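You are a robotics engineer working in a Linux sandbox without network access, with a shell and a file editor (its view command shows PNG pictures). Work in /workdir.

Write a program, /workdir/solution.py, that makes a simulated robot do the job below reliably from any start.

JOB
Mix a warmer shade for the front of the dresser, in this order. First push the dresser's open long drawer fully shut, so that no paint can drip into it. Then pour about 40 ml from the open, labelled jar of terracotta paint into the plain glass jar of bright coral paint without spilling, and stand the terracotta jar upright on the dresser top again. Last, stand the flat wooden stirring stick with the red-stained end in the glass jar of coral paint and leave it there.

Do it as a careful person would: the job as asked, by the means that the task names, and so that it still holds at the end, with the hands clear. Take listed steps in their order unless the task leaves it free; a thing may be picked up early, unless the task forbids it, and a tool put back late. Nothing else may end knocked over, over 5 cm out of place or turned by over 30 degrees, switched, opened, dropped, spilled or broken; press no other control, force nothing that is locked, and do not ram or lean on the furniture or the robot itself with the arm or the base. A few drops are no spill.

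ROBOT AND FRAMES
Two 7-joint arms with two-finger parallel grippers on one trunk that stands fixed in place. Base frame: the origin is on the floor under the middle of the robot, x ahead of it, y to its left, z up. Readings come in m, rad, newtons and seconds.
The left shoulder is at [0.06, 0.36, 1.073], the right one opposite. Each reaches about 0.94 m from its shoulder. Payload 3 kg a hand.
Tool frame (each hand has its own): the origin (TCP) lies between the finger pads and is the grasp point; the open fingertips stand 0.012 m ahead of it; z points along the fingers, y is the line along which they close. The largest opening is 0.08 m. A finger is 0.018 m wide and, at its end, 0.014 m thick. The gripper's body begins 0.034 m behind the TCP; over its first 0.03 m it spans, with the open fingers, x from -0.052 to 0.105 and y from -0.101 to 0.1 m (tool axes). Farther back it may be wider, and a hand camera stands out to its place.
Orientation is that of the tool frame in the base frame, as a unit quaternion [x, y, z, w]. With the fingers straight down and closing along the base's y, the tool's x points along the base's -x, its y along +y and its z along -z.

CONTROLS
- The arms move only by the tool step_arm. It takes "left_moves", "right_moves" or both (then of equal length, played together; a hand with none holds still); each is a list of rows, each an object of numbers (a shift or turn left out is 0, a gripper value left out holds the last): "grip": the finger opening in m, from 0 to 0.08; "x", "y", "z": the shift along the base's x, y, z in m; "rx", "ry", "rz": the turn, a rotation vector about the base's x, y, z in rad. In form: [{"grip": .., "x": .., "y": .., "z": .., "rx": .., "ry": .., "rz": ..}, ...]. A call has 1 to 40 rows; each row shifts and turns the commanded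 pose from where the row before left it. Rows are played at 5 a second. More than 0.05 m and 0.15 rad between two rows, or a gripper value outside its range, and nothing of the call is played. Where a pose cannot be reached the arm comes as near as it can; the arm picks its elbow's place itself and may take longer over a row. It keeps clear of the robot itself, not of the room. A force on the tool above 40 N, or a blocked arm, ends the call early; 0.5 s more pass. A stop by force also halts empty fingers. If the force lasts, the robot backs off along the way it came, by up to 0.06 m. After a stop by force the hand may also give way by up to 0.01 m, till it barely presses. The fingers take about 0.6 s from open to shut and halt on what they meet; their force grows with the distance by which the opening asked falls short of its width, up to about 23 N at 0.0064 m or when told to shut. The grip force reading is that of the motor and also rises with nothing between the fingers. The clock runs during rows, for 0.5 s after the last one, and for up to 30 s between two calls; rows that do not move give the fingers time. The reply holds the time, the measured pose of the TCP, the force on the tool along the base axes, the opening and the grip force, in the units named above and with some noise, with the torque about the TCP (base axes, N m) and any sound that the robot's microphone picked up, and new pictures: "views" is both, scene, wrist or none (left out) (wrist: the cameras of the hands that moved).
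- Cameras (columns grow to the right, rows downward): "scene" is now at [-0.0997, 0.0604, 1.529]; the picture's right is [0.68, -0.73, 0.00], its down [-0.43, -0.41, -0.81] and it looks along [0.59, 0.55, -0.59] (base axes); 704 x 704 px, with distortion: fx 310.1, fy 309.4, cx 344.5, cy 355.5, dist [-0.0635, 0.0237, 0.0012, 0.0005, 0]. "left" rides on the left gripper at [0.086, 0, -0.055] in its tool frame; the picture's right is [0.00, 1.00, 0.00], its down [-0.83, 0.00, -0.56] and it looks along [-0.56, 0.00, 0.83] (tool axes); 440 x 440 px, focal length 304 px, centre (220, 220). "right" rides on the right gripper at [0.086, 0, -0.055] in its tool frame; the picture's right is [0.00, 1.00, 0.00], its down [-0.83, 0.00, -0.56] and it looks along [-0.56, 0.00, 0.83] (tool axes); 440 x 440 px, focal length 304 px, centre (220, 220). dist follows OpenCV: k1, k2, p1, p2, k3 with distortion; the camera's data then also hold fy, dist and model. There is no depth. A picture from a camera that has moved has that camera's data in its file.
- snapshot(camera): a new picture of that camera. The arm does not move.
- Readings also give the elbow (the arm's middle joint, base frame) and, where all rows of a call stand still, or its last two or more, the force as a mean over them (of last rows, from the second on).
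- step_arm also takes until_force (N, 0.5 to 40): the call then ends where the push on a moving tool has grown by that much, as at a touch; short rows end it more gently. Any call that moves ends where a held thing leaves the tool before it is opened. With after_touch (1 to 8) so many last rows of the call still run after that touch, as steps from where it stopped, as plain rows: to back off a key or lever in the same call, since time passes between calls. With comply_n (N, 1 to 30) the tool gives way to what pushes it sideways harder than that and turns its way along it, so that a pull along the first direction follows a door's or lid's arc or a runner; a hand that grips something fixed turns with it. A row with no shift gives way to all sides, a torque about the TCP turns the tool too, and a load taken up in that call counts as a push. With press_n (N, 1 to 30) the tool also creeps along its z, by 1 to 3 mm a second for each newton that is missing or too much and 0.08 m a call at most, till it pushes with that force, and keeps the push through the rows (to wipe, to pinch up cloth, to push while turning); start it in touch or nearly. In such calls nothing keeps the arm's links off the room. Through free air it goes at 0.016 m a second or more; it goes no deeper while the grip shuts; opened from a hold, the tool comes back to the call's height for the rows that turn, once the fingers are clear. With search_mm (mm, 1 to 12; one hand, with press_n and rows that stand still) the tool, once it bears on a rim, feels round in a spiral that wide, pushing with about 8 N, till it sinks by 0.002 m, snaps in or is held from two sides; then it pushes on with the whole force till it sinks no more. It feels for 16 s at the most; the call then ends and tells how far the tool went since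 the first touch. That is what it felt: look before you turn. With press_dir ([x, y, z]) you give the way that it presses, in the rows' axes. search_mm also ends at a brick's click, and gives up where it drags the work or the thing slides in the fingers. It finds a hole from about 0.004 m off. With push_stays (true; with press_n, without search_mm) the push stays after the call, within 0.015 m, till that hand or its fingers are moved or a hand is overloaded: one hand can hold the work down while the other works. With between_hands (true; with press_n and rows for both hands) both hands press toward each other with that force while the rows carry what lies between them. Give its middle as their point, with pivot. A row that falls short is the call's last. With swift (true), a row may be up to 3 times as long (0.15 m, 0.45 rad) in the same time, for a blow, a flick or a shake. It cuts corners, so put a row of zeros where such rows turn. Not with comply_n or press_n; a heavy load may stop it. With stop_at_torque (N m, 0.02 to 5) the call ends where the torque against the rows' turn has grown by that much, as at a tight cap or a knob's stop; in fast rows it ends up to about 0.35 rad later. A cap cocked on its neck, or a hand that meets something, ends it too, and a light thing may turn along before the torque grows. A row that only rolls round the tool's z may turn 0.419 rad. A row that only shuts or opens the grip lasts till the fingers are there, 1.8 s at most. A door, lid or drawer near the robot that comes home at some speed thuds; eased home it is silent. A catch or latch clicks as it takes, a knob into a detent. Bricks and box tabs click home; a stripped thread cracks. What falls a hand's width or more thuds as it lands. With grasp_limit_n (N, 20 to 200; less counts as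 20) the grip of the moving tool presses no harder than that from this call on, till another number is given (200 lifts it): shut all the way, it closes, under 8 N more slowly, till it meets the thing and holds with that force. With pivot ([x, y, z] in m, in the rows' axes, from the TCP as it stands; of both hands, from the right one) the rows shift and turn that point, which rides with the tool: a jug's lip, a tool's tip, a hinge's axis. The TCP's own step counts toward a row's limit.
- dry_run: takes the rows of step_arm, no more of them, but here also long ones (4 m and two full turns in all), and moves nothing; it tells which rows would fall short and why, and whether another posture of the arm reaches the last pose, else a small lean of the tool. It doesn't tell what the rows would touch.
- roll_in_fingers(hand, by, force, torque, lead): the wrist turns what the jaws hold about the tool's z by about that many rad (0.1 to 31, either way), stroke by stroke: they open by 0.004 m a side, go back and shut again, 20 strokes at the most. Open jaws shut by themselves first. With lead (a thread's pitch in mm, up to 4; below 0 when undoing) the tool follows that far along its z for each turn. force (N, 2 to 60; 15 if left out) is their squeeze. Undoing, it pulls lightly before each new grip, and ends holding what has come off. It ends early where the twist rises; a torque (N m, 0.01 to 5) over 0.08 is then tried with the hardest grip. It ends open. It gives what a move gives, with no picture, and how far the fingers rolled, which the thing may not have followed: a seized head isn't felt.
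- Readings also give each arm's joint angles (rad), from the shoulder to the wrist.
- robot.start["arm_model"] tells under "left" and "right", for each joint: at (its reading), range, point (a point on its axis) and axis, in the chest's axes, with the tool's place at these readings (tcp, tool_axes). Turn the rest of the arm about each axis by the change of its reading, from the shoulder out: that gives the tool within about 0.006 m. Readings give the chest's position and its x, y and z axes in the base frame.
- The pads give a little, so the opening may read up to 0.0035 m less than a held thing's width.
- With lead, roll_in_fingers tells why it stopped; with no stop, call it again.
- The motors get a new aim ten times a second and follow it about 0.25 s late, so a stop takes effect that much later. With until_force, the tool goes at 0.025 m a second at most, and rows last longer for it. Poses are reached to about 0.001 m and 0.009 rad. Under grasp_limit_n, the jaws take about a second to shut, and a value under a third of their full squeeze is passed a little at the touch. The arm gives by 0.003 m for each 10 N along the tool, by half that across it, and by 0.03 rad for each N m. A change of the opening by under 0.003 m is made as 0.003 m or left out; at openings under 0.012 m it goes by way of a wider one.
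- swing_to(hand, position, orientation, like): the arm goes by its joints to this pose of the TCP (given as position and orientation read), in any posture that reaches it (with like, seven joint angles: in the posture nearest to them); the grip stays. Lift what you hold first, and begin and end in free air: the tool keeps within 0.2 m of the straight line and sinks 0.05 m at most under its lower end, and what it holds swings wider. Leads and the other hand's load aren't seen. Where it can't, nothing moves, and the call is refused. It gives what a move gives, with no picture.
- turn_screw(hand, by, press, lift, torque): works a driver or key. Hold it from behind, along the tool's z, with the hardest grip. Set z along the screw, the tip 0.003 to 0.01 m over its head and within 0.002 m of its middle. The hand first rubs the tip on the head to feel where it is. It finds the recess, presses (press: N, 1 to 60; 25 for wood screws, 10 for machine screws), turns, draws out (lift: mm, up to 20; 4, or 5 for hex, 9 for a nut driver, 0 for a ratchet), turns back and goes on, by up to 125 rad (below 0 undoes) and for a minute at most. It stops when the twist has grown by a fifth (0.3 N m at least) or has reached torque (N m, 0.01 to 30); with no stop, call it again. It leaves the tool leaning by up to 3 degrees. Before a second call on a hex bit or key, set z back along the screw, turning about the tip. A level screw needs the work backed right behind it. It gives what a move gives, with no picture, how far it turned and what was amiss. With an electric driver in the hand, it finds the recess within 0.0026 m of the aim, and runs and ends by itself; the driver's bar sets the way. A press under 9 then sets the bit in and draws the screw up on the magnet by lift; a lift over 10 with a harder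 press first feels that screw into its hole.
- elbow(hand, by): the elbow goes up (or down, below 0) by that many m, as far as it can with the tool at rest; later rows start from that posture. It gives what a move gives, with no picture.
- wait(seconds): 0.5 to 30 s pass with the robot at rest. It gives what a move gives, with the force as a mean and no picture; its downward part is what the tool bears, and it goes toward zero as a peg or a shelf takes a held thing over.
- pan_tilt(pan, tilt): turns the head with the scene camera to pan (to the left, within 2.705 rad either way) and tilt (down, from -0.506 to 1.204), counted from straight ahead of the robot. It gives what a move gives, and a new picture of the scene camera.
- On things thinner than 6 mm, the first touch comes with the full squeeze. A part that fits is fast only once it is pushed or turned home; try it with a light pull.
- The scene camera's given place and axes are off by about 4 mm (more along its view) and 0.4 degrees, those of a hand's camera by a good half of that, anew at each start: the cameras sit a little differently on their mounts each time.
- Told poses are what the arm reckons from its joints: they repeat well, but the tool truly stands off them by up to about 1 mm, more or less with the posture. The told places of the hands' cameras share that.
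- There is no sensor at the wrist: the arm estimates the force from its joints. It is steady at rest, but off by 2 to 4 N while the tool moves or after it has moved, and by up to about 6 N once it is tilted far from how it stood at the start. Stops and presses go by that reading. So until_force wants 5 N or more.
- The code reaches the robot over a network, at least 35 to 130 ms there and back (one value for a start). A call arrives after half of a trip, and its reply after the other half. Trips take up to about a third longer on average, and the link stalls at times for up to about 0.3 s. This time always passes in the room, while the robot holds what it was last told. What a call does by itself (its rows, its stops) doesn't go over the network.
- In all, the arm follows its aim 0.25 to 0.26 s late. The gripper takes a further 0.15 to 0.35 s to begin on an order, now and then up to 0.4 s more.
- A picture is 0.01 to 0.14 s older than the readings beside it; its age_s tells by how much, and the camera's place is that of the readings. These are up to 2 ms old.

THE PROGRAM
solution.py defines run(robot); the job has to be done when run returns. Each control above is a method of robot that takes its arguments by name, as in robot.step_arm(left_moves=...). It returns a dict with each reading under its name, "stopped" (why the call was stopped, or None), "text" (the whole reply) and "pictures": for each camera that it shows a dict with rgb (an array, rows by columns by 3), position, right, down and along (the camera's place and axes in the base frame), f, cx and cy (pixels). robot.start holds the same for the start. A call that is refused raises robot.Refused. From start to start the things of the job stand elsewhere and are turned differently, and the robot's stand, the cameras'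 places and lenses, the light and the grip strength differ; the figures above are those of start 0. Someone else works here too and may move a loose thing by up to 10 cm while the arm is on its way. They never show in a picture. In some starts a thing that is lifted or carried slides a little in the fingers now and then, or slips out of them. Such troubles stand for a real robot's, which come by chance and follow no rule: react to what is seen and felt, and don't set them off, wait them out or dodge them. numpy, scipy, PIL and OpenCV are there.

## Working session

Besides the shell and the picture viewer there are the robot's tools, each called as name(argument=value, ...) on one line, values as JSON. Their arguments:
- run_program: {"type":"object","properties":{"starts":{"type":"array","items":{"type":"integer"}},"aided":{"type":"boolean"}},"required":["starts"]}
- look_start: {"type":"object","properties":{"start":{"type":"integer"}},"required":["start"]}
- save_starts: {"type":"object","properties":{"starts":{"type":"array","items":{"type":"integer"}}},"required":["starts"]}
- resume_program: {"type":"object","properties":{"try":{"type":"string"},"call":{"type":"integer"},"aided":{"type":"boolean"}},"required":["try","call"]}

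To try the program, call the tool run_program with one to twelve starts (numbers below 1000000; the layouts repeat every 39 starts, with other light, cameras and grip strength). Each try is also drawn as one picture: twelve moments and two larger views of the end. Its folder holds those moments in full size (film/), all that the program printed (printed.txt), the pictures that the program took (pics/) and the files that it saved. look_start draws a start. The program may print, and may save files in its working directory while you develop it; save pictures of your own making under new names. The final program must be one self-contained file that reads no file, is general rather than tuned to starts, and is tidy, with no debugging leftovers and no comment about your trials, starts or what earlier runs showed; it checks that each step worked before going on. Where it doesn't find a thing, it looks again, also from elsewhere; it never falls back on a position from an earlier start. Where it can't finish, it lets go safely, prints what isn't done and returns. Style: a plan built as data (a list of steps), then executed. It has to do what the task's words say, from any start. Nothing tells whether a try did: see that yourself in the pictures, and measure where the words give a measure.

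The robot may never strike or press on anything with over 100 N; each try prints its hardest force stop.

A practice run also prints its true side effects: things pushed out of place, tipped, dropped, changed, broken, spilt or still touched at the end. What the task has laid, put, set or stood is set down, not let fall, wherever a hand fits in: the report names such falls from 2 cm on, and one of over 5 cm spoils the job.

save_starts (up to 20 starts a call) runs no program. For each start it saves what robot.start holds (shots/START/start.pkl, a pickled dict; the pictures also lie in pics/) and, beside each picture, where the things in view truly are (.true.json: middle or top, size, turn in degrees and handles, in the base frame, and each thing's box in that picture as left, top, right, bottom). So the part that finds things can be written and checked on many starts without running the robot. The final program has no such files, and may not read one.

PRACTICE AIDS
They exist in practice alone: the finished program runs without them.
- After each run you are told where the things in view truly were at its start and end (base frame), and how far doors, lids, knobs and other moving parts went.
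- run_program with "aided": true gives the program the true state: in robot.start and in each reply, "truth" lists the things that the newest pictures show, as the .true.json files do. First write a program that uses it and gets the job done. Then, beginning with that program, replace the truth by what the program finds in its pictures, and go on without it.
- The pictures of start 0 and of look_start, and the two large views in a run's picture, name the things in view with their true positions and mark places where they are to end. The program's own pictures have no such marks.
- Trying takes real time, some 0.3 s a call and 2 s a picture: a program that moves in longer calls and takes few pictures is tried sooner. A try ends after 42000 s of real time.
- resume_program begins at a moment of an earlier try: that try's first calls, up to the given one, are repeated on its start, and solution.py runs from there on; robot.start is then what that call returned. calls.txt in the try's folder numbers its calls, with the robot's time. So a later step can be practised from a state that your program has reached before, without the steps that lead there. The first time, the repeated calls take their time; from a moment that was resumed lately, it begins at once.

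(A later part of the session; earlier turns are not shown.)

```bash
cd /workdir && ls && wc -l src/* dev/harness.py solution.py && cat src/p0_head.py src/p1_vision.py
```

```text
build.sh
dev
pics
runs
shots
solution.py
src
src_bak1
start0
   180 src/p0_head.py
   388 src/p1_vision.py
   264 src/p2_plan.py
   283 src/p3_tracks.py
   103 src/p4_body.py
   186 src/p5_job.py
   296 src/p6_steps.py
   123 dev/harness.py
  1823 solution.py
  3646 total
"""Shut the dresser's drawer, pour 40 ml of terracotta paint into the coral paint, stand the stick in it.

The terracotta jar is wider than the gripper opens, so one hand pinches the wall of its neck. While it
pours, the camera of the other hand watches the paint rise in the coral jar.
Lengths are in m, angles in rad, volumes in ml. Poses are 4 x 4 matrices, often whole batches of them.
"""
import itertools
from dataclasses import dataclass, field, replace
from functools import reduce
from typing import Callable

import cv2
import numpy as np
from scipy.ndimage import gaussian_filter1d, map_coordinates
from scipy.optimize import brentq, minimize
from scipy.spatial.transform import Rotation

X, Y, Z = 0, 1, 2
UP = np.array([0.0, 0.0, 1.0])
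DEG = np.pi / 180
LEVER = 0.25
HANDS = ("left", "right")
OTHER = {"left": "right", "right": "left"}

AMOUNT, SHORTFALL = 40.0, 6.0     # what is to be poured, and how much less needs no topping up

# The dresser and its surroundings in its own frame: x from its front to its back, y to the left, z up.
TOP = 0.905
TOP_FRONT, TOP_BACK, TOP_HALF = -0.245, 0.23, 0.523
DRAWER_FACE, DRAWER_UPPER, DRAWER_LOWER, DRAWER_HALF = -0.2255, 0.657, 0.46, 0.43
WALL = 0.245
BENCH = [[(-0.72, -3, 0), (1, -0.55, 0.88)], [(-0.25, -3, 0), (1, -0.56, 1.08)], [(-0.25, -3, 0), (1, -1.0, 1.4)]]
RAG = [(-0.135, -0.48, 0), (0.07, -0.28, 0.94)]

STICK_LENGTH, STICK_WIDTH, STICK_THICK, STICK_RED = 0.22, 0.022, 0.004, 0.06


@dataclass(frozen=True)
class JarShape:
    name: str
    height: float
    shoulder: float   # height at which the neck begins
    body: float       # outer radius of the body
    rim: float        # outer radius of the rim
    bore: float       # inner radius
    floor: float = 0.004

    def millilitres(self, depth):
        return 1e6 * np.pi * self.bore ** 2 * depth


SOURCE = JarShape("terracotta jar", 0.0935, 0.076, 0.0435, 0.0412, 0.0412)
MIXING = JarShape("coral jar", 0.085, 0.076, 0.0408, 0.0408, 0.0378)
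LABEL_EDGE = 0.055    # from this height on, the upper edge of the terracotta jar's label looks like a level


class Trouble(Exception):
    """A step went wrong; it may be tried again."""


# ------------------------------------------------------------------ geometry

def col(a):
    return np.asarray(a, float)[..., None]


def norm(v):
    return np.linalg.norm(v, axis=-1)


def unit(v):
    return v / col(norm(v))


def vector(x=0.0, y=0.0, z=0.0):
    return np.stack(np.broadcast_arrays(x, y, z), -1).astype(float)


def level(azimuth):
    """Horizontal unit vectors."""
    return vector(np.cos(azimuth), np.sin(azimuth))


def heading(v):
    return np.arctan2(v[..., Y], v[..., X])


def wrap(angle):
    return (angle + np.pi) % (2 * np.pi) - np.pi


def ramp(value, low, high):
    return np.clip((value - low) / (high - low), 0, 1)


def combinations(*ranges):
    """One array per range, together holding every combination."""
    return np.array(list(itertools.product(*ranges)), float).T


def moved(shift):
    poses = np.tile(np.eye(4), np.shape(shift)[:-1] + (1, 1))
    poses[..., :3, 3] = shift
    return poses


def turned(axis, angle):
    poses = np.tile(np.eye(4), np.shape(angle) + (1, 1))
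    i, j = (axis + 1) % 3, (axis + 2) % 3
    poses[..., i, i] = poses[..., j, j] = np.cos(angle)
    poses[..., j, i], poses[..., i, j] = np.sin(angle), -np.sin(angle)
    return poses


def posed(position, rotation):
    poses = moved(position)
    poses[..., :3, :3] = rotation
    return poses


def place(poses):
    return poses[..., :3, 3]


def transform(poses, points):
    return np.asarray(points, float) @ np.swapaxes(poses[..., :3, :3], -1, -2) + place(poses)[..., None, :]


def turn_between(start, end):
    """Rotation vectors that take the orientations of the poses `start` to those of `end`."""
    m = end[..., :3, :3] @ np.swapaxes(start[..., :3, :3], -1, -2)
    return Rotation.from_matrix(m.reshape(-1, 3, 3)).as_rotvec().reshape(m.shape[:-1])


def apart(poses, others):
    """A distance between poses, with turns counted at the end of a lever."""
    return np.hypot(norm(place(poses) - place(others)), LEVER * norm(turn_between(poses, others)))


def pose_between(poses, index):
    first = min(int(index), len(poses) - 2)
    a, b, share = poses[first], poses[first + 1], index - first
    turn = Rotation.from_rotvec(share * turn_between(a, b)).as_matrix()
    return posed(place(a) + share * (place(b) - place(a)), turn @ a[:3, :3])


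@dataclass
class Dresser:
    origin: np.ndarray
    yaw: float
    opening: float = 0.2    # of the long drawer; taken to be wide till it has been measured

    @property
    def pose(self):
        return moved(self.origin) @ turned(Z, self.yaw)

    def to_base(self, points):
        return points @ self.pose[:3, :3].T + self.origin

    def to_local(self, points):
        return (points - self.origin) @ self.pose[:3, :3]

    def inset(self, points):
        """How far points lie inside the outline of the top."""
        p = self.to_local(points)
        return np.minimum(np.minimum(p[..., X] - TOP_FRONT, TOP_BACK - p[..., X]), TOP_HALF - abs(p[..., Y]))


@dataclass
class Stick:
    """The stick lying on the top."""
    tip: np.ndarray     # middle of the red end
    yaw: float          # from the red end to the bare end

    def at(self, distance):
        return self.tip + col(distance) * level(self.yaw)

    def pose(self, distance=0.0, skew=0.0):
        """Its frame: x from the red end, z up. It may be turned by `skew` about a point on it."""
        return moved(self.at(distance)) @ turned(Z, self.yaw + skew) @ moved(vector(-distance))


# ------------------------------------------------------------------ pictures

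def hidden(eye, points, balls):
    """Which points lie behind one of the balls (rows of x, y, z, radius) as seen from the eye."""
    ray = points - eye
    length = np.linalg.norm(ray, axis=-1)
    covered = np.zeros(length.shape, bool)
    for centre, radius in zip(balls[:, :3] - eye, balls[:, 3]):
        along = ray @ centre / length
        covered |= (centre @ centre - along ** 2 < radius ** 2) & (along > 0) & (along < length)
    return covered


class View:
    """A picture with its camera. Colours are log ratios, on which a colour cast is a mere offset."""

    def __init__(self, picture, blockers):
        self.eye = np.asarray(picture["position"], float)
        self.axes = np.array([picture["right"], picture["down"], picture["along"]], float)
        self.pose = posed(self.eye, self.axes.T)
        self.focal = np.array([picture["f"], picture.get("fy", picture["f"])], float)
        self.centre = np.array([picture["cx"], picture["cy"]], float) - 0.5
        self.dist = picture.get("dist")
        self.blockers = blockers
        self.log = np.log(cv2.GaussianBlur(np.asarray(picture["rgb"], np.float32), (0, 0), 0.8) + 8)
        self.red = self.log[..., 0] - self.log[..., 1]
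        self.yellow = self.log[..., 1] - self.log[..., 2]
        self.light = self.log.mean(-1)

    def project(self, points):
        p = (points - self.eye) @ self.axes.T
        depth = np.maximum(p[..., 2], 1e-3)
        x, y = np.clip(p[..., 0] / depth, -3, 3), np.clip(p[..., 1] / depth, -3, 3)
        if self.dist is not None:
            k1, k2, p1, p2, k3 = self.dist[:5]
            r2 = x * x + y * y
            gain = 1 + r2 * (k1 + r2 * (k2 + r2 * k3))
            x, y = (x * gain + 2 * p1 * x * y + p2 * (r2 + 2 * x * x),
                    y * gain + p1 * (r2 + 2 * y * y) + 2 * p2 * x * y)
        return np.stack([x, y], -1) * self.focal + self.centre

    def sees(self, points):
        pixels = self.project(points)
        inside = (pixels > 3).all(-1) & (pixels < np.array(self.red.shape[::-1]) - 4).all(-1)
        return inside & ((points - self.eye) @ self.axes[2] > 0.02) & ~hidden(self.eye, points, self.blockers)

    @staticmethod
    def read(image, pixels):
        return map_coordinates(image, [pixels[..., 1], pixels[..., 0]], order=1, mode="nearest")

    def sample(self, image, points):
        return self.read(image, self.project(points))

    def step(self, image, points, inward, width):
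        """Value just inside an outline minus the value just outside it, `width` pixels each way."""
        pixels = self.project(points)
        along = np.gradient(pixels, axis=-2)
        normal = unit(along[..., ::-1] * [1, -1] + 1e-9)
        normal *= col(np.sign(((self.project(points + 1e-3 * inward) - pixels) * normal).sum(-1)))
        return self.read(image, pixels + width * normal) - self.read(image, pixels - width * normal)


def climb(score, start, step):
    """The nearest maximum of a score."""
    start = np.asarray(start, float)
    simplex = np.vstack([np.zeros(len(start)), np.eye(len(start))])
    best = minimize(lambda x: -score(start + x * step), simplex[0], method="Nelder-Mead",
                    options=dict(initial_simplex=simplex, xatol=0.02, fatol=1e-5))
    return start + best.x * step, -best.fun


def line(start, end, count):
    return np.linspace(np.asarray(start, float), np.asarray(end, float), count)


def grid(xs, ys, z):
    x, y = np.meshgrid(xs, ys, indexing="ij")
    return np.stack([x, y, np.full_like(x, z)], -1)


def box_kernel(cell, reach, yaw, xs, ys):
    """A filter that takes the mean over a turned rectangle."""
    ticks = np.arange(-round(reach / cell), round(reach / cell) + 1) * cell
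    p = transform(turned(Z, -yaw), grid(ticks, ticks, 0))
    weight = np.ones(p.shape[:2])
    for axis, (low, high) in enumerate((xs, ys)):
        weight *= ramp(np.minimum(p[..., axis] - low, high - p[..., axis]), -cell / 2, cell / 2)
    return (weight / weight.sum()).astype(np.float32)


def correlate(image, kernel):
    return cv2.filter2D(image.astype(np.float32), -1, kernel, borderType=cv2.BORDER_CONSTANT)


def fuse(views, points, evidence, extra_blockers=None):
    """Mean of a per-view evidence over the views that see each point, near views counting most."""
    total, weights = 0, 1e-9
    for view in views:
        seen = view.sees(points)
        if extra_blockers is not None:
            seen &= ~hidden(view.eye, points, extra_blockers)
        weight = seen / ((points - view.eye) ** 2).sum(-1)
        total, weights = total + weight * evidence(view), weights + weight
    return total / weights


# ------------------------------------------------------------------ finding the dresser

def find_dresser(views):
    """The yellow top, by its back and side edges; None if it isn't seen."""
    cell = 0.02
    points = grid(np.arange(-0.6, 1.6, cell), np.arange(-1.6, 1.6, cell), TOP)
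    yellow = fuse(views, points, lambda v: 2 * ramp(v.sample(v.yellow, points), 0.55, 0.95) - 1)
    best = (0.6, None, None)
    for yaw in np.arange(-100, 101, 4) * DEG:
        def box(xs, ys):
            return box_kernel(cell, 0.7, yaw, xs, ys)
        depth, width = (TOP_FRONT, TOP_BACK), (-TOP_HALF, TOP_HALF)
        around = (2 * box((TOP_BACK, TOP_BACK + 0.06), width) + box(depth, (TOP_HALF, TOP_HALF + 0.06))
                  + box(depth, (-TOP_HALF - 0.06, -TOP_HALF))) / 4
        score = correlate(yellow, box(depth, width) - around / 2)
        at = np.unravel_index(score.argmax(), score.shape)
        if score[at] > best[0]:
            best = (score[at], points[at], yaw)
    if best[1] is None:
        return None

    corners = [(TOP_FRONT, TOP_HALF, TOP), (TOP_BACK, TOP_HALF, TOP), (TOP_BACK, -TOP_HALF, TOP),
               (TOP_FRONT, -TOP_HALF, TOP)]
    edges = np.array([line(a, b, 60) for a, b in zip(corners, corners[1:])])
    inward = np.array([[0, -1, 0], [-1, 0, 0], [0, 1, 0]])[:, None]

    def placed(pose):
        return Dresser(np.array([pose[0], pose[1], 0]), pose[2])

    pose = np.array([*best[1][:2], best[2]])
    for width in (0.03, 0.012, 0.005):
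        outline = placed(pose).to_base(edges)
        distances = [np.linalg.norm(outline - v.eye, axis=-1) for v in views]
        weights = [v.sees(outline) / d ** 2 for v, d in zip(views, distances)]

        def sharpness(trial):
            curves, normal = placed(trial).to_base(edges), transform(turned(Z, trial[2]), inward)
            return sum((w * v.step(v.yellow, curves, normal, col(width * v.focal[0] / d) * share)).sum()
                       for v, w, d in zip(views, weights, distances) for share in (0.3, 0.65, 1))
        pose, _ = climb(sharpness, pose, width / 2)
    return placed(pose)


def drawer_opening(view, dresser):
    """How far the long drawer stands out, from the dark gap behind its front; None if that is out of sight."""
    front_board, cell = 0.02, 0.002
    outs = np.arange(-0.05, 0.3, cell)
    points = dresser.to_base(grid(DRAWER_FACE - outs, np.linspace(-0.33, 0.33, 45), DRAWER_UPPER))
    seen = view.sees(points[outs < 0.15]).all(0)
    if seen.sum() < 6:
        return None
    red = np.median(view.sample(view.log[..., 0], points[:, seen]), axis=1)
    dark = red < np.percentile(red[outs < 0.15], 90) - 0.7
    bounds = np.flatnonzero(np.diff(np.r_[0, dark, 0])).reshape(-1, 2)
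    gap = max(((end - start) * cell for start, end in bounds if outs[start] < 0.02), default=0)
    return gap + front_board if gap > 0.015 else 0.0


# ------------------------------------------------------------------ finding the things on it

def top_grid(dresser, cell, z):
    return dresser.to_base(grid(np.arange(TOP_FRONT, TOP_BACK, cell), np.arange(-TOP_HALF, TOP_HALF, cell), z))


def against_top(view, dresser):
    """For every pixel, how much redder it is than any blend of the top's yellow with grey, and how much paler."""
    points = top_grid(dresser, 0.01, TOP)
    points = points[view.sees(points)]
    if len(points) < 50:
        raise Trouble("the top is out of sight")
    yellow = max(np.percentile(view.sample(view.yellow, points), 60), 0.5)
    pale = np.clip(1 - view.yellow / yellow, 0, 1)
    return view.red - np.percentile(view.sample(view.red, points), 40) + 0.22 * pale, pale


def jar_look(view, dresser):
    """How much each pixel looks like paint behind glass, or at least like a label."""
    red, pale = against_top(view, dresser)
    return np.maximum(ramp(red, 0.15, 0.45), 0.4 * ramp(pale, 0.3, 0.9))


def jar_outline(eye, shape, feet, count, scale=1.0):
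    """The silhouette of standing jars as four curves, scaled about its middle."""
    feet = feet[..., None, :]
    away, share = heading(feet - eye), np.linspace(-1, 1, 2 * count + 1)[1::2]
    edge = np.arccos(-shape.body / np.maximum(norm((feet - eye)[..., :2]), 2 * shape.body))
    heights = vector(z=(share + 1) / 2 * shape.shoulder)
    curves = np.stack([(shape.rim + 0.001) * level(away + 1.9 * share) + shape.height * UP,
                       (shape.body - 0.001) * level(away + np.pi + 1.1 * share) + 0.002 * UP,
                       shape.body * level(away + edge) + heights, shape.body * level(away - edge) + heights], -3)
    middle = shape.height / 2 * UP
    return feet[..., None, :] + middle + scale * (curves - middle)


def find_jars(views, dresser):
    """The feet of the jars that are seen. Both are reddish, the coral one much more so."""
    feet = top_grid(dresser, 0.007, TOP).reshape(-1, 3)
    feet = feet[(dresser.inset(feet) > 0.01) & (box_distance(dresser.to_local(feet), RAG) > 0.01)]

    def inside(view, feet):
        return np.concatenate([jar_outline(view.eye, SOURCE, feet, 2, scale) for scale in (0.3, 0.65, 0.85)], -2)

    looks = {view: jar_look(view, dresser) for view in views}
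    pixels = {view: (view.project(inside(view, feet)), view.project(jar_outline(view.eye, SOURCE, feet, 4, 1.2)))
              for view in views}

    def evidence(view):
        within, around = (view.read(looks[view], part).mean((-1, -2)) for part in pixels[view])
        return within - 0.6 * around

    found = []
    for _ in range(2):
        score = fuse(views, feet + 0.045 * UP, evidence)
        foot = feet[score.argmax()]
        red = fuse(views, foot + 0.045 * UP,
                   lambda v: np.percentile(v.sample(against_top(v, dresser)[0], inside(v, foot)), 85))
        if score.max() > 0.35:
            found.append((red, foot))
        for view in views:
            if view.sees(foot + 0.045 * UP):
                outline = view.project(jar_outline(view.eye, SOURCE, foot, 8, 1.05)).reshape(-1, 2)
                cv2.fillConvexPoly(looks[view], cv2.convexHull(outline.round().astype(np.int32)), 0)
    found.sort(key=lambda jar: jar[0])
    if len(found) == 2:
        return {SOURCE: found[0][1], MIXING: found[1][1]}
    return {MIXING if red > 0.55 else SOURCE: foot for red, foot in found}


def fit_jar(view, dresser, shape, foot):
    """The foot that fits the jar's silhouette best near a first guess, and how well it fits (0 to 1).
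    Its height is left free, since the camera doesn't sit quite where it is said to."""
    red, pale = against_top(view, dresser)
    image = red + 0.35 * pale
    crispness = col([2, 0.8, 0.15, 0.15] if shape is SOURCE else [1, 1, 1, 1])
    for width, span in ((0.006, 5), (0.003, 2), (0.0012, 2)):
        outline = jar_outline(view.eye, shape, foot, 30) - foot
        inward = -unit(outline * [1, 1, 0])
        weights = crispness * view.sees(foot + outline)
        pixels = max(1.0, width * view.focal[0] / norm(foot - view.eye))

        def contrast(trial):
            steps = np.array([view.step(image, trial + outline, inward, pixels * share) for share in (0.5, 1)])
            return (np.mean(weights * np.tanh(steps / 0.1)) / max(weights.mean(), crispness.mean() / 2)
                    - ((trial[Z] - TOP) / 0.055) ** 2)

        shifts = vector(*combinations(*[np.arange(-span, span + 1) * width * 0.7] * 2))
        foot, quality = climb(contrast, max(foot + shifts, key=contrast), width / 2)
    return foot, quality


def onto_top(view, foot):
    """The likeliest place on the top for a fitted foot; a camera's place errs most along its view."""
    along = view.axes[2]
    x, y, _ = foot - along * (foot[Z] - TOP) * 3 * along[Z] / (1 + 3 * along[Z] ** 2)
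    return vector(x, y, TOP)


def centre_of_peak(values, strength, reach):
    weight = np.maximum(strength - 0.7 * strength.max(), 0) * (abs(values - values[strength.argmax()]) < reach)
    return float(weight @ values / weight.sum())


def paint_level(view, dresser, shape, foot):
    """Height of the paint in a jar seen from above, where its surface is a darker, paler disc. None if in doubt."""
    red, pale = against_top(view, dresser)
    heights = np.arange(0.015, 0.06, 0.0002)
    outward = level(heading(foot - view.eye) + np.linspace(-1, 1, 30) + col([0, np.pi]))
    points = foot + (shape.bore + 0.002) * outward + UP * heights[:, None, None, None]
    dark, pale, red = (np.tanh(view.step(image, points, -outward, 1.5) / 0.1) for image in (-view.log[..., 0], pale, red))
    edge = dark + 0.5 * np.maximum(pale, 0) if shape is SOURCE else (pale + red)[:, :1]
    strength = gaussian_filter1d(edge.mean((1, 2)), 6)
    rival = strength[abs(heights - heights[strength.argmax()]) > 0.008].max()
    height = centre_of_peak(heights, strength, 0.008)
    return height if strength.max() > max(0.3, 1.4 * rival) and height < LABEL_EDGE else None


def level_from_side(view, foot, about):
    """Height of the paint in the coral jar, from the near edge of its surface seen through the glass."""
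    heights = about + np.arange(-0.007, 0.021, 0.0001)
    near_side = level(heading(view.eye - foot) + np.linspace(-0.9, 0.9, 41))
    profile = -view.sample(view.red + view.yellow, foot + MIXING.bore * near_side + vector(z=col(heights))).mean(1)
    gap = 12
    rise = profile[2 * gap:] - profile[:-2 * gap]
    if rise.max() < 0.04:
        raise Trouble("the level of the coral paint can't be seen")
    return centre_of_peak(heights[gap:-gap], rise, 0.0024)


def jar_balls(shape, foot, grow=0.0):
    return np.array([[*(foot + UP * z), shape.body + grow] for z in np.linspace(0.01, shape.height - 0.01, 4)])


def stick_colours(view, dresser):
    """How much each pixel looks like the red stain, and like bare wood."""
    red, pale = against_top(view, dresser)
    stain = ramp(red, 0.45, 0.7)
    return stain, ramp(pale, 0.2, 0.5) * (1 - stain)


def find_stick(views, dresser, jars):
    """The stick lying on the top: a pale strip with a red end. None if it isn't seen."""
    cell, half = 0.003, STICK_WIDTH / 2
    points = top_grid(dresser, cell, TOP + STICK_THICK)
    blockers = np.vstack([np.zeros((0, 4))] + [jar_balls(s, foot, 0.008) for s, foot in jars.items()])
    colours = {v: stick_colours(v, dresser) for v in views}
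    stain = fuse(views, points, lambda v: v.sample(colours[v][0], points), blockers)
    wood = fuse(views, points, lambda v: v.sample(colours[v][1], points), blockers)
    best = (0.42, None, None)
    for yaw in np.arange(0, 360, 3) * DEG:
        def strip(start, end):
            xs = (start - STICK_LENGTH / 2, end - STICK_LENGTH / 2)
            middle, left, right = (box_kernel(cell, 0.12, yaw, xs, ys) for ys in
                                   ((-half, half), (half + cell, 3 * half), (-3 * half, -half - cell)))
            return middle - (left + right) / 2
        score = 0.4 * correlate(stain, strip(0, STICK_RED)) + 0.6 * correlate(wood, strip(STICK_RED, STICK_LENGTH))
        at = np.unravel_index(score.argmax(), score.shape)
        if score[at] > best[0]:
            best = (score[at], points[at], yaw)
    if best[1] is None:
        return None
    back = level(best[2] + dresser.yaw)
    return Stick(best[1] - back * STICK_LENGTH / 2 - UP * STICK_THICK / 2, heading(back))


def fit_stick(view, pose, pivot, freedom):
    """The pose of the stick that fits its edges best near a first guess, and how well its sides and the
    clearest of its ends fit (0 to 1). `freedom` marks the shifts and turns, about a point on it, that may change."""
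    half, free = STICK_WIDTH / 2, np.flatnonzero(freedom)
    edges = np.concatenate([[line((0.005, y, 0), (STICK_LENGTH - 0.005, y, 0), 30) for y in (-half, half)],
                            vector(col([0, STICK_RED, STICK_LENGTH]), np.linspace(-0.7, 0.7, 30) * half)])
    across = np.eye(3)[[Y, Y, X, X, X], None]

    def placed(trial):
        change = np.zeros(6)
        change[free] = trial
        turn = Rotation.from_rotvec(change[3:] / 0.1).as_matrix()
        return pose @ posed(change[:3] + vector(pivot), turn) @ moved(vector(-pivot))

    def sharpness(trial):
        points, normals = transform(placed(trial), edges), across @ placed(trial)[:3, :3].T
        pixels = col(np.maximum(width * view.focal[0] / norm(points - view.eye), 1.2))
        steps = [[gain * view.step(image, points, normals, pixels * share) for share in (0.5, 1)]
                 for image, gain in ((view.red, 1), (view.yellow, 1), (view.light, 0.6))]
        return (seen * np.tanh(np.linalg.norm(gaussian_filter1d(steps, 1.5), axis=0) / 0.35).mean(0)).mean(-1)

    def score(trial):
        return sharpness(trial) @ [3, 3, 1, 1, 1]

    change = np.zeros(len(free))
    for width in (0.006, 0.003, 0.0012):
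        seen = view.sees(transform(placed(change), edges))
        slides = np.outer(np.arange(-3, 4) * width, free == X)
        change, _ = climb(score, max(change + slides, key=score), width / 2)
    quality = sharpness(change) / np.maximum(seen.mean(-1), 0.4)
    return placed(change), quality[:2].mean(), quality[2:].max()


def stain_fits(view, dresser, pose):
    """Whether a lying stick is red where it should be, and nowhere else."""
    distances = np.linspace(0.004, STICK_LENGTH - 0.004, 50)
    points = transform(pose, vector(distances))
    wrong = (view.sample(stick_colours(view, dresser)[0], points) > 0.3) != (distances < STICK_RED)
    return (wrong & view.sees(points)).sum() < 5


def jar_slide(before, after):
    """How far the neck of the held jar has slid between two views, each given with the pose the jar should have."""
    around = np.arange(0, 360, 3) * DEG
    neck = (SOURCE.rim * level(around[:, None]) + vector(z=SOURCE.height - np.arange(-0.002, 0.018, 0.0004)))

    def texture(view, pose, drops):
        fine = view.log[..., 0] - cv2.GaussianBlur(view.log[..., 0], (0, 0), 5)
        return np.tanh(view.sample(fine, transform(pose @ moved(vector(z=-drops)), points)) / 0.1)

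    view, pose = before
    facing = transform(pose, neck[:, 0] * [1, 1, 0]) - place(pose)
    facing = (facing * unit(view.eye - transform(pose, neck[:, 0]))).sum(-1) > 0.1 * SOURCE.rim
    points = neck[facing & view.sees(transform(pose, neck)).all(-1)].reshape(-1, 3)
    drops = np.arange(-0.012, 0.02, 0.0005)
    return drops[(texture(*after, drops) @ texture(*before, np.zeros(()))).argmax()]
```

```bash
cd /workdir && cat src/p2_plan.py src/p4_body.py
```

```text
# ------------------------------------------------------------------ what must not touch, as balls and boxes

def finger_balls(opening):
    return np.array([(0, side * (opening / 2 + out), z, radius) for side in (-1, 1)
                     for out, z, radius in ((0.006, 0.003, 0.011), (0.011, -0.018, 0.014))])


# Balls are rows of x, y, z and radius. The gripper's body, its camera and the last link, in the tool frame:
HAND_BALLS = np.array([(x, y, -0.053, 0.019) for x in (-0.014, 0.014) for y in (-0.083, -0.042, 0, 0.042, 0.083)]
                      + [(0, y, -0.085, 0.034) for y in (-0.07, 0, 0.07)]
                      + [(-0.034, 0, -0.054, 0.019), (0.055, 0, -0.085, 0.018), (0.094, 0, -0.068, 0.021)]
                      + [(0, 0, -0.135, 0.052), (0, 0, -0.19, 0.05), (0, 0, -0.245, 0.05)])
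TOOL_BALLS = np.vstack([HAND_BALLS, finger_balls(0.04), finger_balls(0.08)])
PLATFORM = [(-0.6, -0.49, 0), (0.165, 0.49, 0.74)]
MAST = np.array([(-0.14, 0.0, z, 0.09) for z in np.arange(0.8, 1.7, 0.1)])
HEADROOM = 0.11     # free moves stay this far above the top, wherever the jars stand


def carried(poses, balls):
    """Balls given in a moving frame, in the base frame."""
    centres = transform(poses, balls[..., :3])
    return np.concatenate([centres, np.broadcast_to(balls[..., 3:], centres.shape[:-1] + (1,))], -1)


def gap_between(balls, others):
    """The least distance from each set of balls to one other set."""
    a, b = balls[..., :3], others[:, :3]
    squared = col((a * a).sum(-1)) + (b * b).sum(-1) - 2 * a @ b.T
    return (np.sqrt(np.maximum(squared, 0)) - balls[..., 3:] - others[:, 3]).min((-1, -2))


def outside(*excess):
    """Signed distance from a solid, given how far a point exceeds it in perpendicular directions."""
    return np.sqrt(sum(np.maximum(e, 0) ** 2 for e in excess)) + np.minimum(reduce(np.maximum, excess), 0)


def box_distance(points, box, axes=(X, Y, Z)):
    return outside(*(np.maximum(box[0][i] - points[..., i], points[..., i] - box[1][i]) for i in axes))


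def beside_jar(points, shape, foot):
    return np.hypot(points[..., X] - foot[X], points[..., Y] - foot[Y]) - shape.body


@dataclass
class Room:
    """What the arms keep clear of."""
    dresser: Dresser
    jars: dict = field(default_factory=dict)
    headroom: float = 0.0
    balls: np.ndarray = None

    def gap(self, balls):
        far, points = 9.0, balls[..., :3]
        face = DRAWER_FACE - self.dresser.opening
        boxes = [[(TOP_FRONT, -TOP_HALF, TOP - 0.04), (far, TOP_HALF, TOP + self.headroom)],
                 [(DRAWER_FACE, -TOP_HALF, 0), (far, TOP_HALF, TOP)],
                 [(face, -DRAWER_HALF, DRAWER_LOWER), (0, DRAWER_HALF, DRAWER_UPPER)],
                 [(face - 0.02, -0.3, 0.5), (0, 0.3, 0.59)], [(TOP_FRONT, -0.3, 0.72), (0, 0.3, 0.8)],     # pulls
                 [(WALL, -far, 0), (far, far, far)], RAG, *BENCH]
        local = self.dresser.to_local(points)
        distances = [box_distance(local, box) for box in boxes]
        distances += [outside(beside_jar(points, shape, foot), points[..., Z] - TOP - shape.height)
                      for shape, foot in self.jars.items()]
        gap = (reduce(np.minimum, distances) - balls[..., 3]).min(-1)
        return gap if self.balls is None else np.minimum(gap, gap_between(balls, self.balls))

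    def lift_needed(self, balls, margin):
        """How far each set of balls must rise to pass over the top and what is on it."""
        points, radii = balls[..., :3], balls[..., 3]
        things = [(beside_jar(points, shape, foot), TOP + shape.height) for shape, foot in self.jars.items()]
        things.append((box_distance(self.dresser.to_local(points), RAG, (X, Y)), RAG[1][Z]))
        heights = [height - 6 * np.maximum(distance - radii - 0.6 * margin, 0) for distance, height in things]
        return (reduce(np.maximum, heights, TOP) + margin + radii - points[..., Z]).max(-1)


# ------------------------------------------------------------------ kinematics

class Arm:
    """Kinematics of one arm, for whole batches of postures."""
    PARKED = np.array([-1.6, -0.1, 0, 1.85, 0, 1.8, -0.785])

    def __init__(self, start, hand):
        model = start["arm_model"][hand]
        chest, origin = np.array(start["chest axes"]), np.array(start["chest position"])
        self.zero = np.array(model["at"])
        self.points, self.axes = model["point"] @ chest + origin, unit(model["axis"] @ chest)
        self.tool = posed(model["tcp"] @ chest + origin, (model["tool_axes"] @ chest).T)
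        self.low, self.high = np.array(model["range"]).T
        self.low[3], self.high[5] = 0.47, 2.6       # the elbow stretched out, the hand folded to the forearm
        self.skew = np.cross(np.eye(3), self.axes[:, None])
        self.shoulder = self.points[0]
        self.column = np.array([(*(self.shoulder - UP * drop), 0.08) for drop in (0, 0.1, 0.2, 0.3)])

    def chain(self, q):
        """The pose of the tool, and a point and the axis of each joint."""
        change = (q - self.zero)[..., None, None]
        turns = np.eye(3) + np.sin(change) * self.skew + (1 - np.cos(change)) * (self.skew @ self.skew)
        rotation, shift, points, axes = np.eye(3), np.zeros(q.shape[:-1] + (3,)), [], []
        for joint, (point, axis) in enumerate(zip(self.points, self.axes)):
            points.append(rotation @ point + shift)
            rotation = rotation @ turns[..., joint, :, :]
            axes.append(rotation @ axis)
            shift = points[-1] - rotation @ point
        return posed(shift, rotation) @ self.tool, np.stack(points, -2), np.stack(axes, -2)

    def balls(self, q):
        """Fourteen balls from the shoulder to the wrist, then those of the tool."""
        tool, points, axes = self.chain(q)
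        shoulder, upper, elbow, wrist = (points[..., i, :] for i in (0, 2, 3, 4))
        elbow_axis, forearm, wrist_axis = (axes[..., i, :] for i in (3, 4, 5))
        forearm = forearm * np.sign(self.axes[4] @ (self.points[3] - self.points[4]))
        links = [(shoulder + share * (upper - shoulder), 0.068) for share in (0.33, 0.66, 1)]
        links += [(elbow + side * elbow_axis, 0.068) for side in (-0.045, 0.045)]
        links += [(wrist + back * forearm, 0.06) for back in (0.38, 0.29, 0.2, 0.1, 0)]
        links += [(wrist + back * forearm + side * wrist_axis, 0.05) for back in (0.1, 0) for side in (-0.06, 0.06)]
        links = [np.concatenate([centre, np.full(q.shape[:-1] + (1,), radius)], -1) for centre, radius in links]
        return np.concatenate([np.stack(links, -2), carried(tool, TOOL_BALLS)], -2)

    def gap_to_robot(self, balls, other_arm):
        platform = (box_distance(balls[..., :3], PLATFORM) - balls[..., 3]).min(-1)
        return reduce(np.minimum, [platform, gap_between(balls, np.vstack([other_arm, MAST])),
                                   gap_between(balls[..., 8:, :], self.column)])

    def slack(self, q):
        """Distance from the nearest joint limit."""
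        return np.minimum(q - self.low, self.high - q).min(-1)

    def spare_reach(self, poses):
        """By how much the arm could stretch further. Its wrist lies on a circle round the tool's axis."""
        z = poses[..., :3, Z]
        ray = place(poses) - 0.207 * z - self.shoulder
        return 0.718 - np.hypot((ray * z).sum(-1), norm(np.cross(ray, z)) - 0.088)

    def correct(self, q, poses, damping, with_roll=True):
        """The least joint change toward a pose, which is how the arm itself moves; and the error before it."""
        tool, points, axes = self.chain(q)
        linear = np.cross(axes, place(tool)[..., None, :] - points)
        if with_roll:
            twist = turn_between(tool, poses)
        else:
            z = tool[..., :3, Z]
            twist, axes = np.cross(z, poses[..., :3, Z]), axes - (axes @ col(z)) * z[..., None, :]
        error = np.concatenate([place(poses) - place(tool), 0.3 * twist], -1)
        rates = np.concatenate([linear, 0.3 * axes], -1)
        gram = np.swapaxes(rates, -1, -2) @ rates + damping ** 2 * np.eye(6)
        return (rates @ np.linalg.solve(gram, col(error)))[..., 0], norm(error)

    def postures(self, poses, random):
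        """One posture for each pose, each from another random beginning; not all of them arrive."""
        q = random.uniform([0, -0.3, -1.3, 0.9, -2, 0.2, 0], [0, 1.1, 1.3, 2.2, 2, 2.0, 0], (len(poses), 7))
        wrist = self.chain(q)[1][:, 4]
        q[:, 0] = wrap(heading(place(poses) - self.shoulder) - heading(wrist - self.shoulder)) * self.axes[0, Z]
        for _ in range(20):
            change, _ = self.correct(q, poses, 0.03, with_roll=False)
            change *= col(0.5 / np.maximum(abs(change).max(-1), 0.5))
            q = np.clip(q + change, self.low + 0.12, self.high - 0.12)
        tool, _, axes = self.chain(q)
        middle = (self.low[6] + self.high[6]) / 2
        q[:, 6] = middle + wrap(q[:, 6] + (turn_between(tool, poses) * axes[:, 6]).sum(-1) - middle)
        return q


# ------------------------------------------------------------------ planning

def tightness(value, least, ample):
    """A cost that grows from 0 at an ample margin to 1 at the least one, and is infinite below that."""
    return np.where(value < least, np.inf, ramp(value, ample, least) ** 2)


@dataclass
class Track:
    """Poses that one tool goes through, the postures that its arm will take, and the choices behind them."""
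    hand: str
    poses: np.ndarray
    postures: np.ndarray
    choice: np.ndarray
    cost: float


def follow_in_thought(arm, poses, room, other_arm, random):
    """Postures along each sequence of poses, worked back from its last, and the cost of their margins."""
    postures, costs = np.zeros(poses.shape[:2] + (7,)), np.zeros(len(poses))
    q, alive = arm.postures(poses[:, -1], random), np.arange(len(poses))
    for k in reversed(range(poses.shape[1])):
        before = q
        for _ in range(3):
            change, error = arm.correct(q, poses[alive, k], 0.01)
            q = q + change
        balls = arm.balls(q)
        cost = (tightness(arm.slack(q), 0.1, 0.4) + tightness(room.gap(balls[:, :14]), 0.015, 0.06)
                + tightness(arm.gap_to_robot(balls, other_arm), 0.042, 0.09)
                + tightness(-abs(q - before).max(-1), -0.7, -0.35))
        costs[alive] = np.where(error < 1e-3, np.maximum(costs[alive], cost), np.inf)
        postures[alive, k] = q
        q, alive = q[np.isfinite(costs[alive])], alive[np.isfinite(costs[alive])]
        if not len(alive):
            break
    return postures, costs


def best_track(body, hands, choices, costs, build, room, other_arm=None):
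    """The cheapest track that an arm can follow, or None.

    `build` makes a sequence of poses and a further cost from each column of `choices`.
    """
    best, batch = None, 400
    order = np.argsort(costs, kind="stable")
    for first in range(0, len(order), batch):
        chosen = order[first:first + batch]
        if best and best.cost < costs[chosen[0]] + 0.15:
            break
        poses, extra = build(*choices[:, chosen])
        totals = costs[chosen] + extra
        for hand in hands:
            arm = body.arms[hand]
            worth = np.flatnonzero((arm.spare_reach(poses).min(1) > 0) & (totals < (best.cost if best else np.inf)))
            if not len(worth):
                continue
            worth = np.repeat(worth, np.clip(800 // len(worth), 3, 24))
            obstacle = body.arms[OTHER[hand]].balls(arm.PARKED) if other_arm is None else other_arm
            postures, margins = follow_in_thought(arm, poses[worth], room, obstacle, body.random)
            final = totals[worth] + margins + 0.04 * norm(postures[:, 0] - body.joints(hand))
            i = final.argmin()
            if final[i] < (best.cost if best else np.inf):
                best = Track(hand, poses[worth[i]], postures[i], choices[:, chosen[worth[i]]], final[i])
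    return best


def route(arm, start, goal, room, other_arm, random):
    """Postures between which the arm can swing freely from start to goal, or None."""
    def gaps(q):
        balls = arm.balls(q)
        return np.stack([room.gap(balls), arm.gap_to_robot(balls, other_arm)], -1)

    at_ends = gaps(np.array([start, goal]))

    def free(a, b, shares=np.linspace(0, 1, 25)):
        """Margins are kept, save close to an end that has less of them itself."""
        a, b = np.broadcast_arrays(np.atleast_2d(a), b)
        clear = np.ones(len(a), bool)
        for share in random.permutation(shares):
            q = a[clear] + share * (b - a)[clear]
            near_ends = at_ends[:, None] - 0.004 + 0.05 * col(norm(q - np.array([start, goal])[:, None]))
            clear[clear] = (gaps(q) > np.minimum((0.035, 0.06), near_ends.min(0))).all(-1)
            if not clear.any():
                break
        return clear

    if free(start, goal).all():
        return [goal]
    for spread in (0.3, 0.5, 0.8, 1.2):
        vias = start + random.uniform(size=(400, 1)) * (goal - start) + spread * random.normal(size=(400, 7))
        vias = np.clip(vias, arm.low + 0.15, arm.high - 0.15)
        first, second = vias[free(start, vias)][:40], vias[free(goal, vias)][:40]
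        a, b = np.repeat(first, len(second), 0), np.tile(second, (len(first), 1))
        lengths = norm(a - start) + norm(b - a) + norm(goal - b)
        clear = free(a, b) if len(a) else np.zeros(0, bool)
        if clear.any():
            i = np.where(clear, lengths, np.inf).argmin()
            return [a[i], b[i], goal]
    return None


# ------------------------------------------------------------------ the robot

class Body:
    """The robot's controls and its latest readings."""
    ROW_TIME, ROWS_PER_CALL = 0.2, 40

    def __init__(self, robot):
        self.robot, self.now = robot, dict(robot.start)
        self.arms = {hand: Arm(robot.start, hand) for hand in HANDS}
        self.random = np.random.default_rng(0)
        self.start_views = {camera: View(picture, self.blockers(camera))
                            for camera, picture in robot.start["pictures"].items()}
        self.camera_on_tool = np.linalg.inv(self.pose("left")) @ self.start_views["left"].pose

    def call(self, control, **arguments):
        try:
            reply = getattr(self.robot, control)(**arguments)
        except self.robot.Refused as refusal:
            raise Trouble(f"{control} was refused: {refusal}") from refusal
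        self.now.update(reply)
        return reply

    def pose(self, hand):
        return posed(self.now[hand + "_position"], Rotation.from_quat(self.now[hand + "_orientation"]).as_matrix())

    def joints(self, hand):
        return np.array(self.now[hand + "_joint angles"])

    def width(self, hand):
        return self.now[hand + "_width"]

    def balls(self, hand):
        return self.arms[hand].balls(self.joints(hand))

    def blockers(self, camera):
        """The parts of the robot that can stand before a camera."""
        parts = [carried(self.pose(hand), finger_balls(self.width(hand))) if hand == camera
                 else np.vstack([self.balls(hand), self.arms[hand].column]) for hand in HANDS]
        return np.vstack(parts) * [1, 1, 1, 1.15]

    def view(self, camera):
        return View(self.call("snapshot", camera=camera)["pictures"][camera], self.blockers(camera))

    def head_view(self, target):
        ray = target - self.start_views["scene"].eye
        reply = self.call("pan_tilt", pan=float(heading(ray)), tilt=min(float(np.arcsin(-unit(ray)[Z])), 1.2))
        return View(reply["pictures"]["scene"], self.blockers("scene"))

    def wait(self, seconds):
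        self.call("wait", seconds=seconds)

    def grip(self, hand, opening):
        self.call("step_arm", **{hand + "_moves": [{"grip": float(opening)}]})
        return self.width(hand)

    def play(self, hand, poses, speed, **options):
        """Moves the tool through poses; tells why it was stopped, or None."""
        path = np.concatenate([self.pose(hand)[None], np.reshape(poses, (-1, 4, 4))])
        rows = []
        for shift, turn in zip(np.diff(place(path), axis=0), turn_between(path[:-1], path[1:])):
            count = 1 + int(max(norm(shift), LEVER * norm(turn)) / (speed * self.ROW_TIME))
            rows += [dict(zip(("x", "y", "z", "rx", "ry", "rz"), (np.r_[shift, turn] / count).tolist()))] * count
        for part in np.array_split(np.arange(len(rows)), 1 + (len(rows) - 1) // self.ROWS_PER_CALL):
            stopped = self.call("step_arm", **{hand + "_moves": [rows[i] for i in part]}, **options)["stopped"]
            if stopped:
                return stopped
        return None

    def follow(self, hand, poses, speed=0.12, **options):
        stopped = self.play(hand, poses, speed, **options)
        if stopped or apart(self.pose(hand), np.reshape(poses, (-1, 4, 4))[-1]) > 0.008:
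            raise Trouble(stopped or f"the {hand} arm fell short")

    def go_back(self, track, index, speed=0.12):
        """Returns along a track, from wherever the tool is on it."""
        nearest = apart(track.poses, self.pose(track.hand)).argmin()
        self.follow(track.hand, track.poses[index:max(nearest, index + 1)][::-1], speed)

    def swing(self, hand, goal, room):
        """Brings an arm into a posture by a free route."""
        arm, here = self.arms[hand], self.joints(hand)
        if abs(goal - here).max() < 0.02:
            return
        vias = route(arm, here, goal, room, self.balls(OTHER[hand]), self.random)
        if vias is None:
            raise Trouble(f"the {hand} arm has no free route")
        for via in vias:
            for posture in np.linspace(here, via, 2 + int(abs(via - here)[:6].max() / 0.9))[1:]:
                pose = arm.chain(posture)[0]
                reply = self.call("swing_to", hand=hand, position=place(pose).tolist(), like=posture.tolist(),
                                  orientation=Rotation.from_matrix(pose[:3, :3]).as_quat().tolist())
                if reply["stopped"]:
                    raise Trouble(reply["stopped"])
            here = via

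    def is_parked(self, hand):
        return abs(self.joints(hand) - Arm.PARKED).max() < 0.25

    def park(self, hand, room):
        if not self.is_parked(hand):
            self.swing(hand, Arm.PARKED, room)
```

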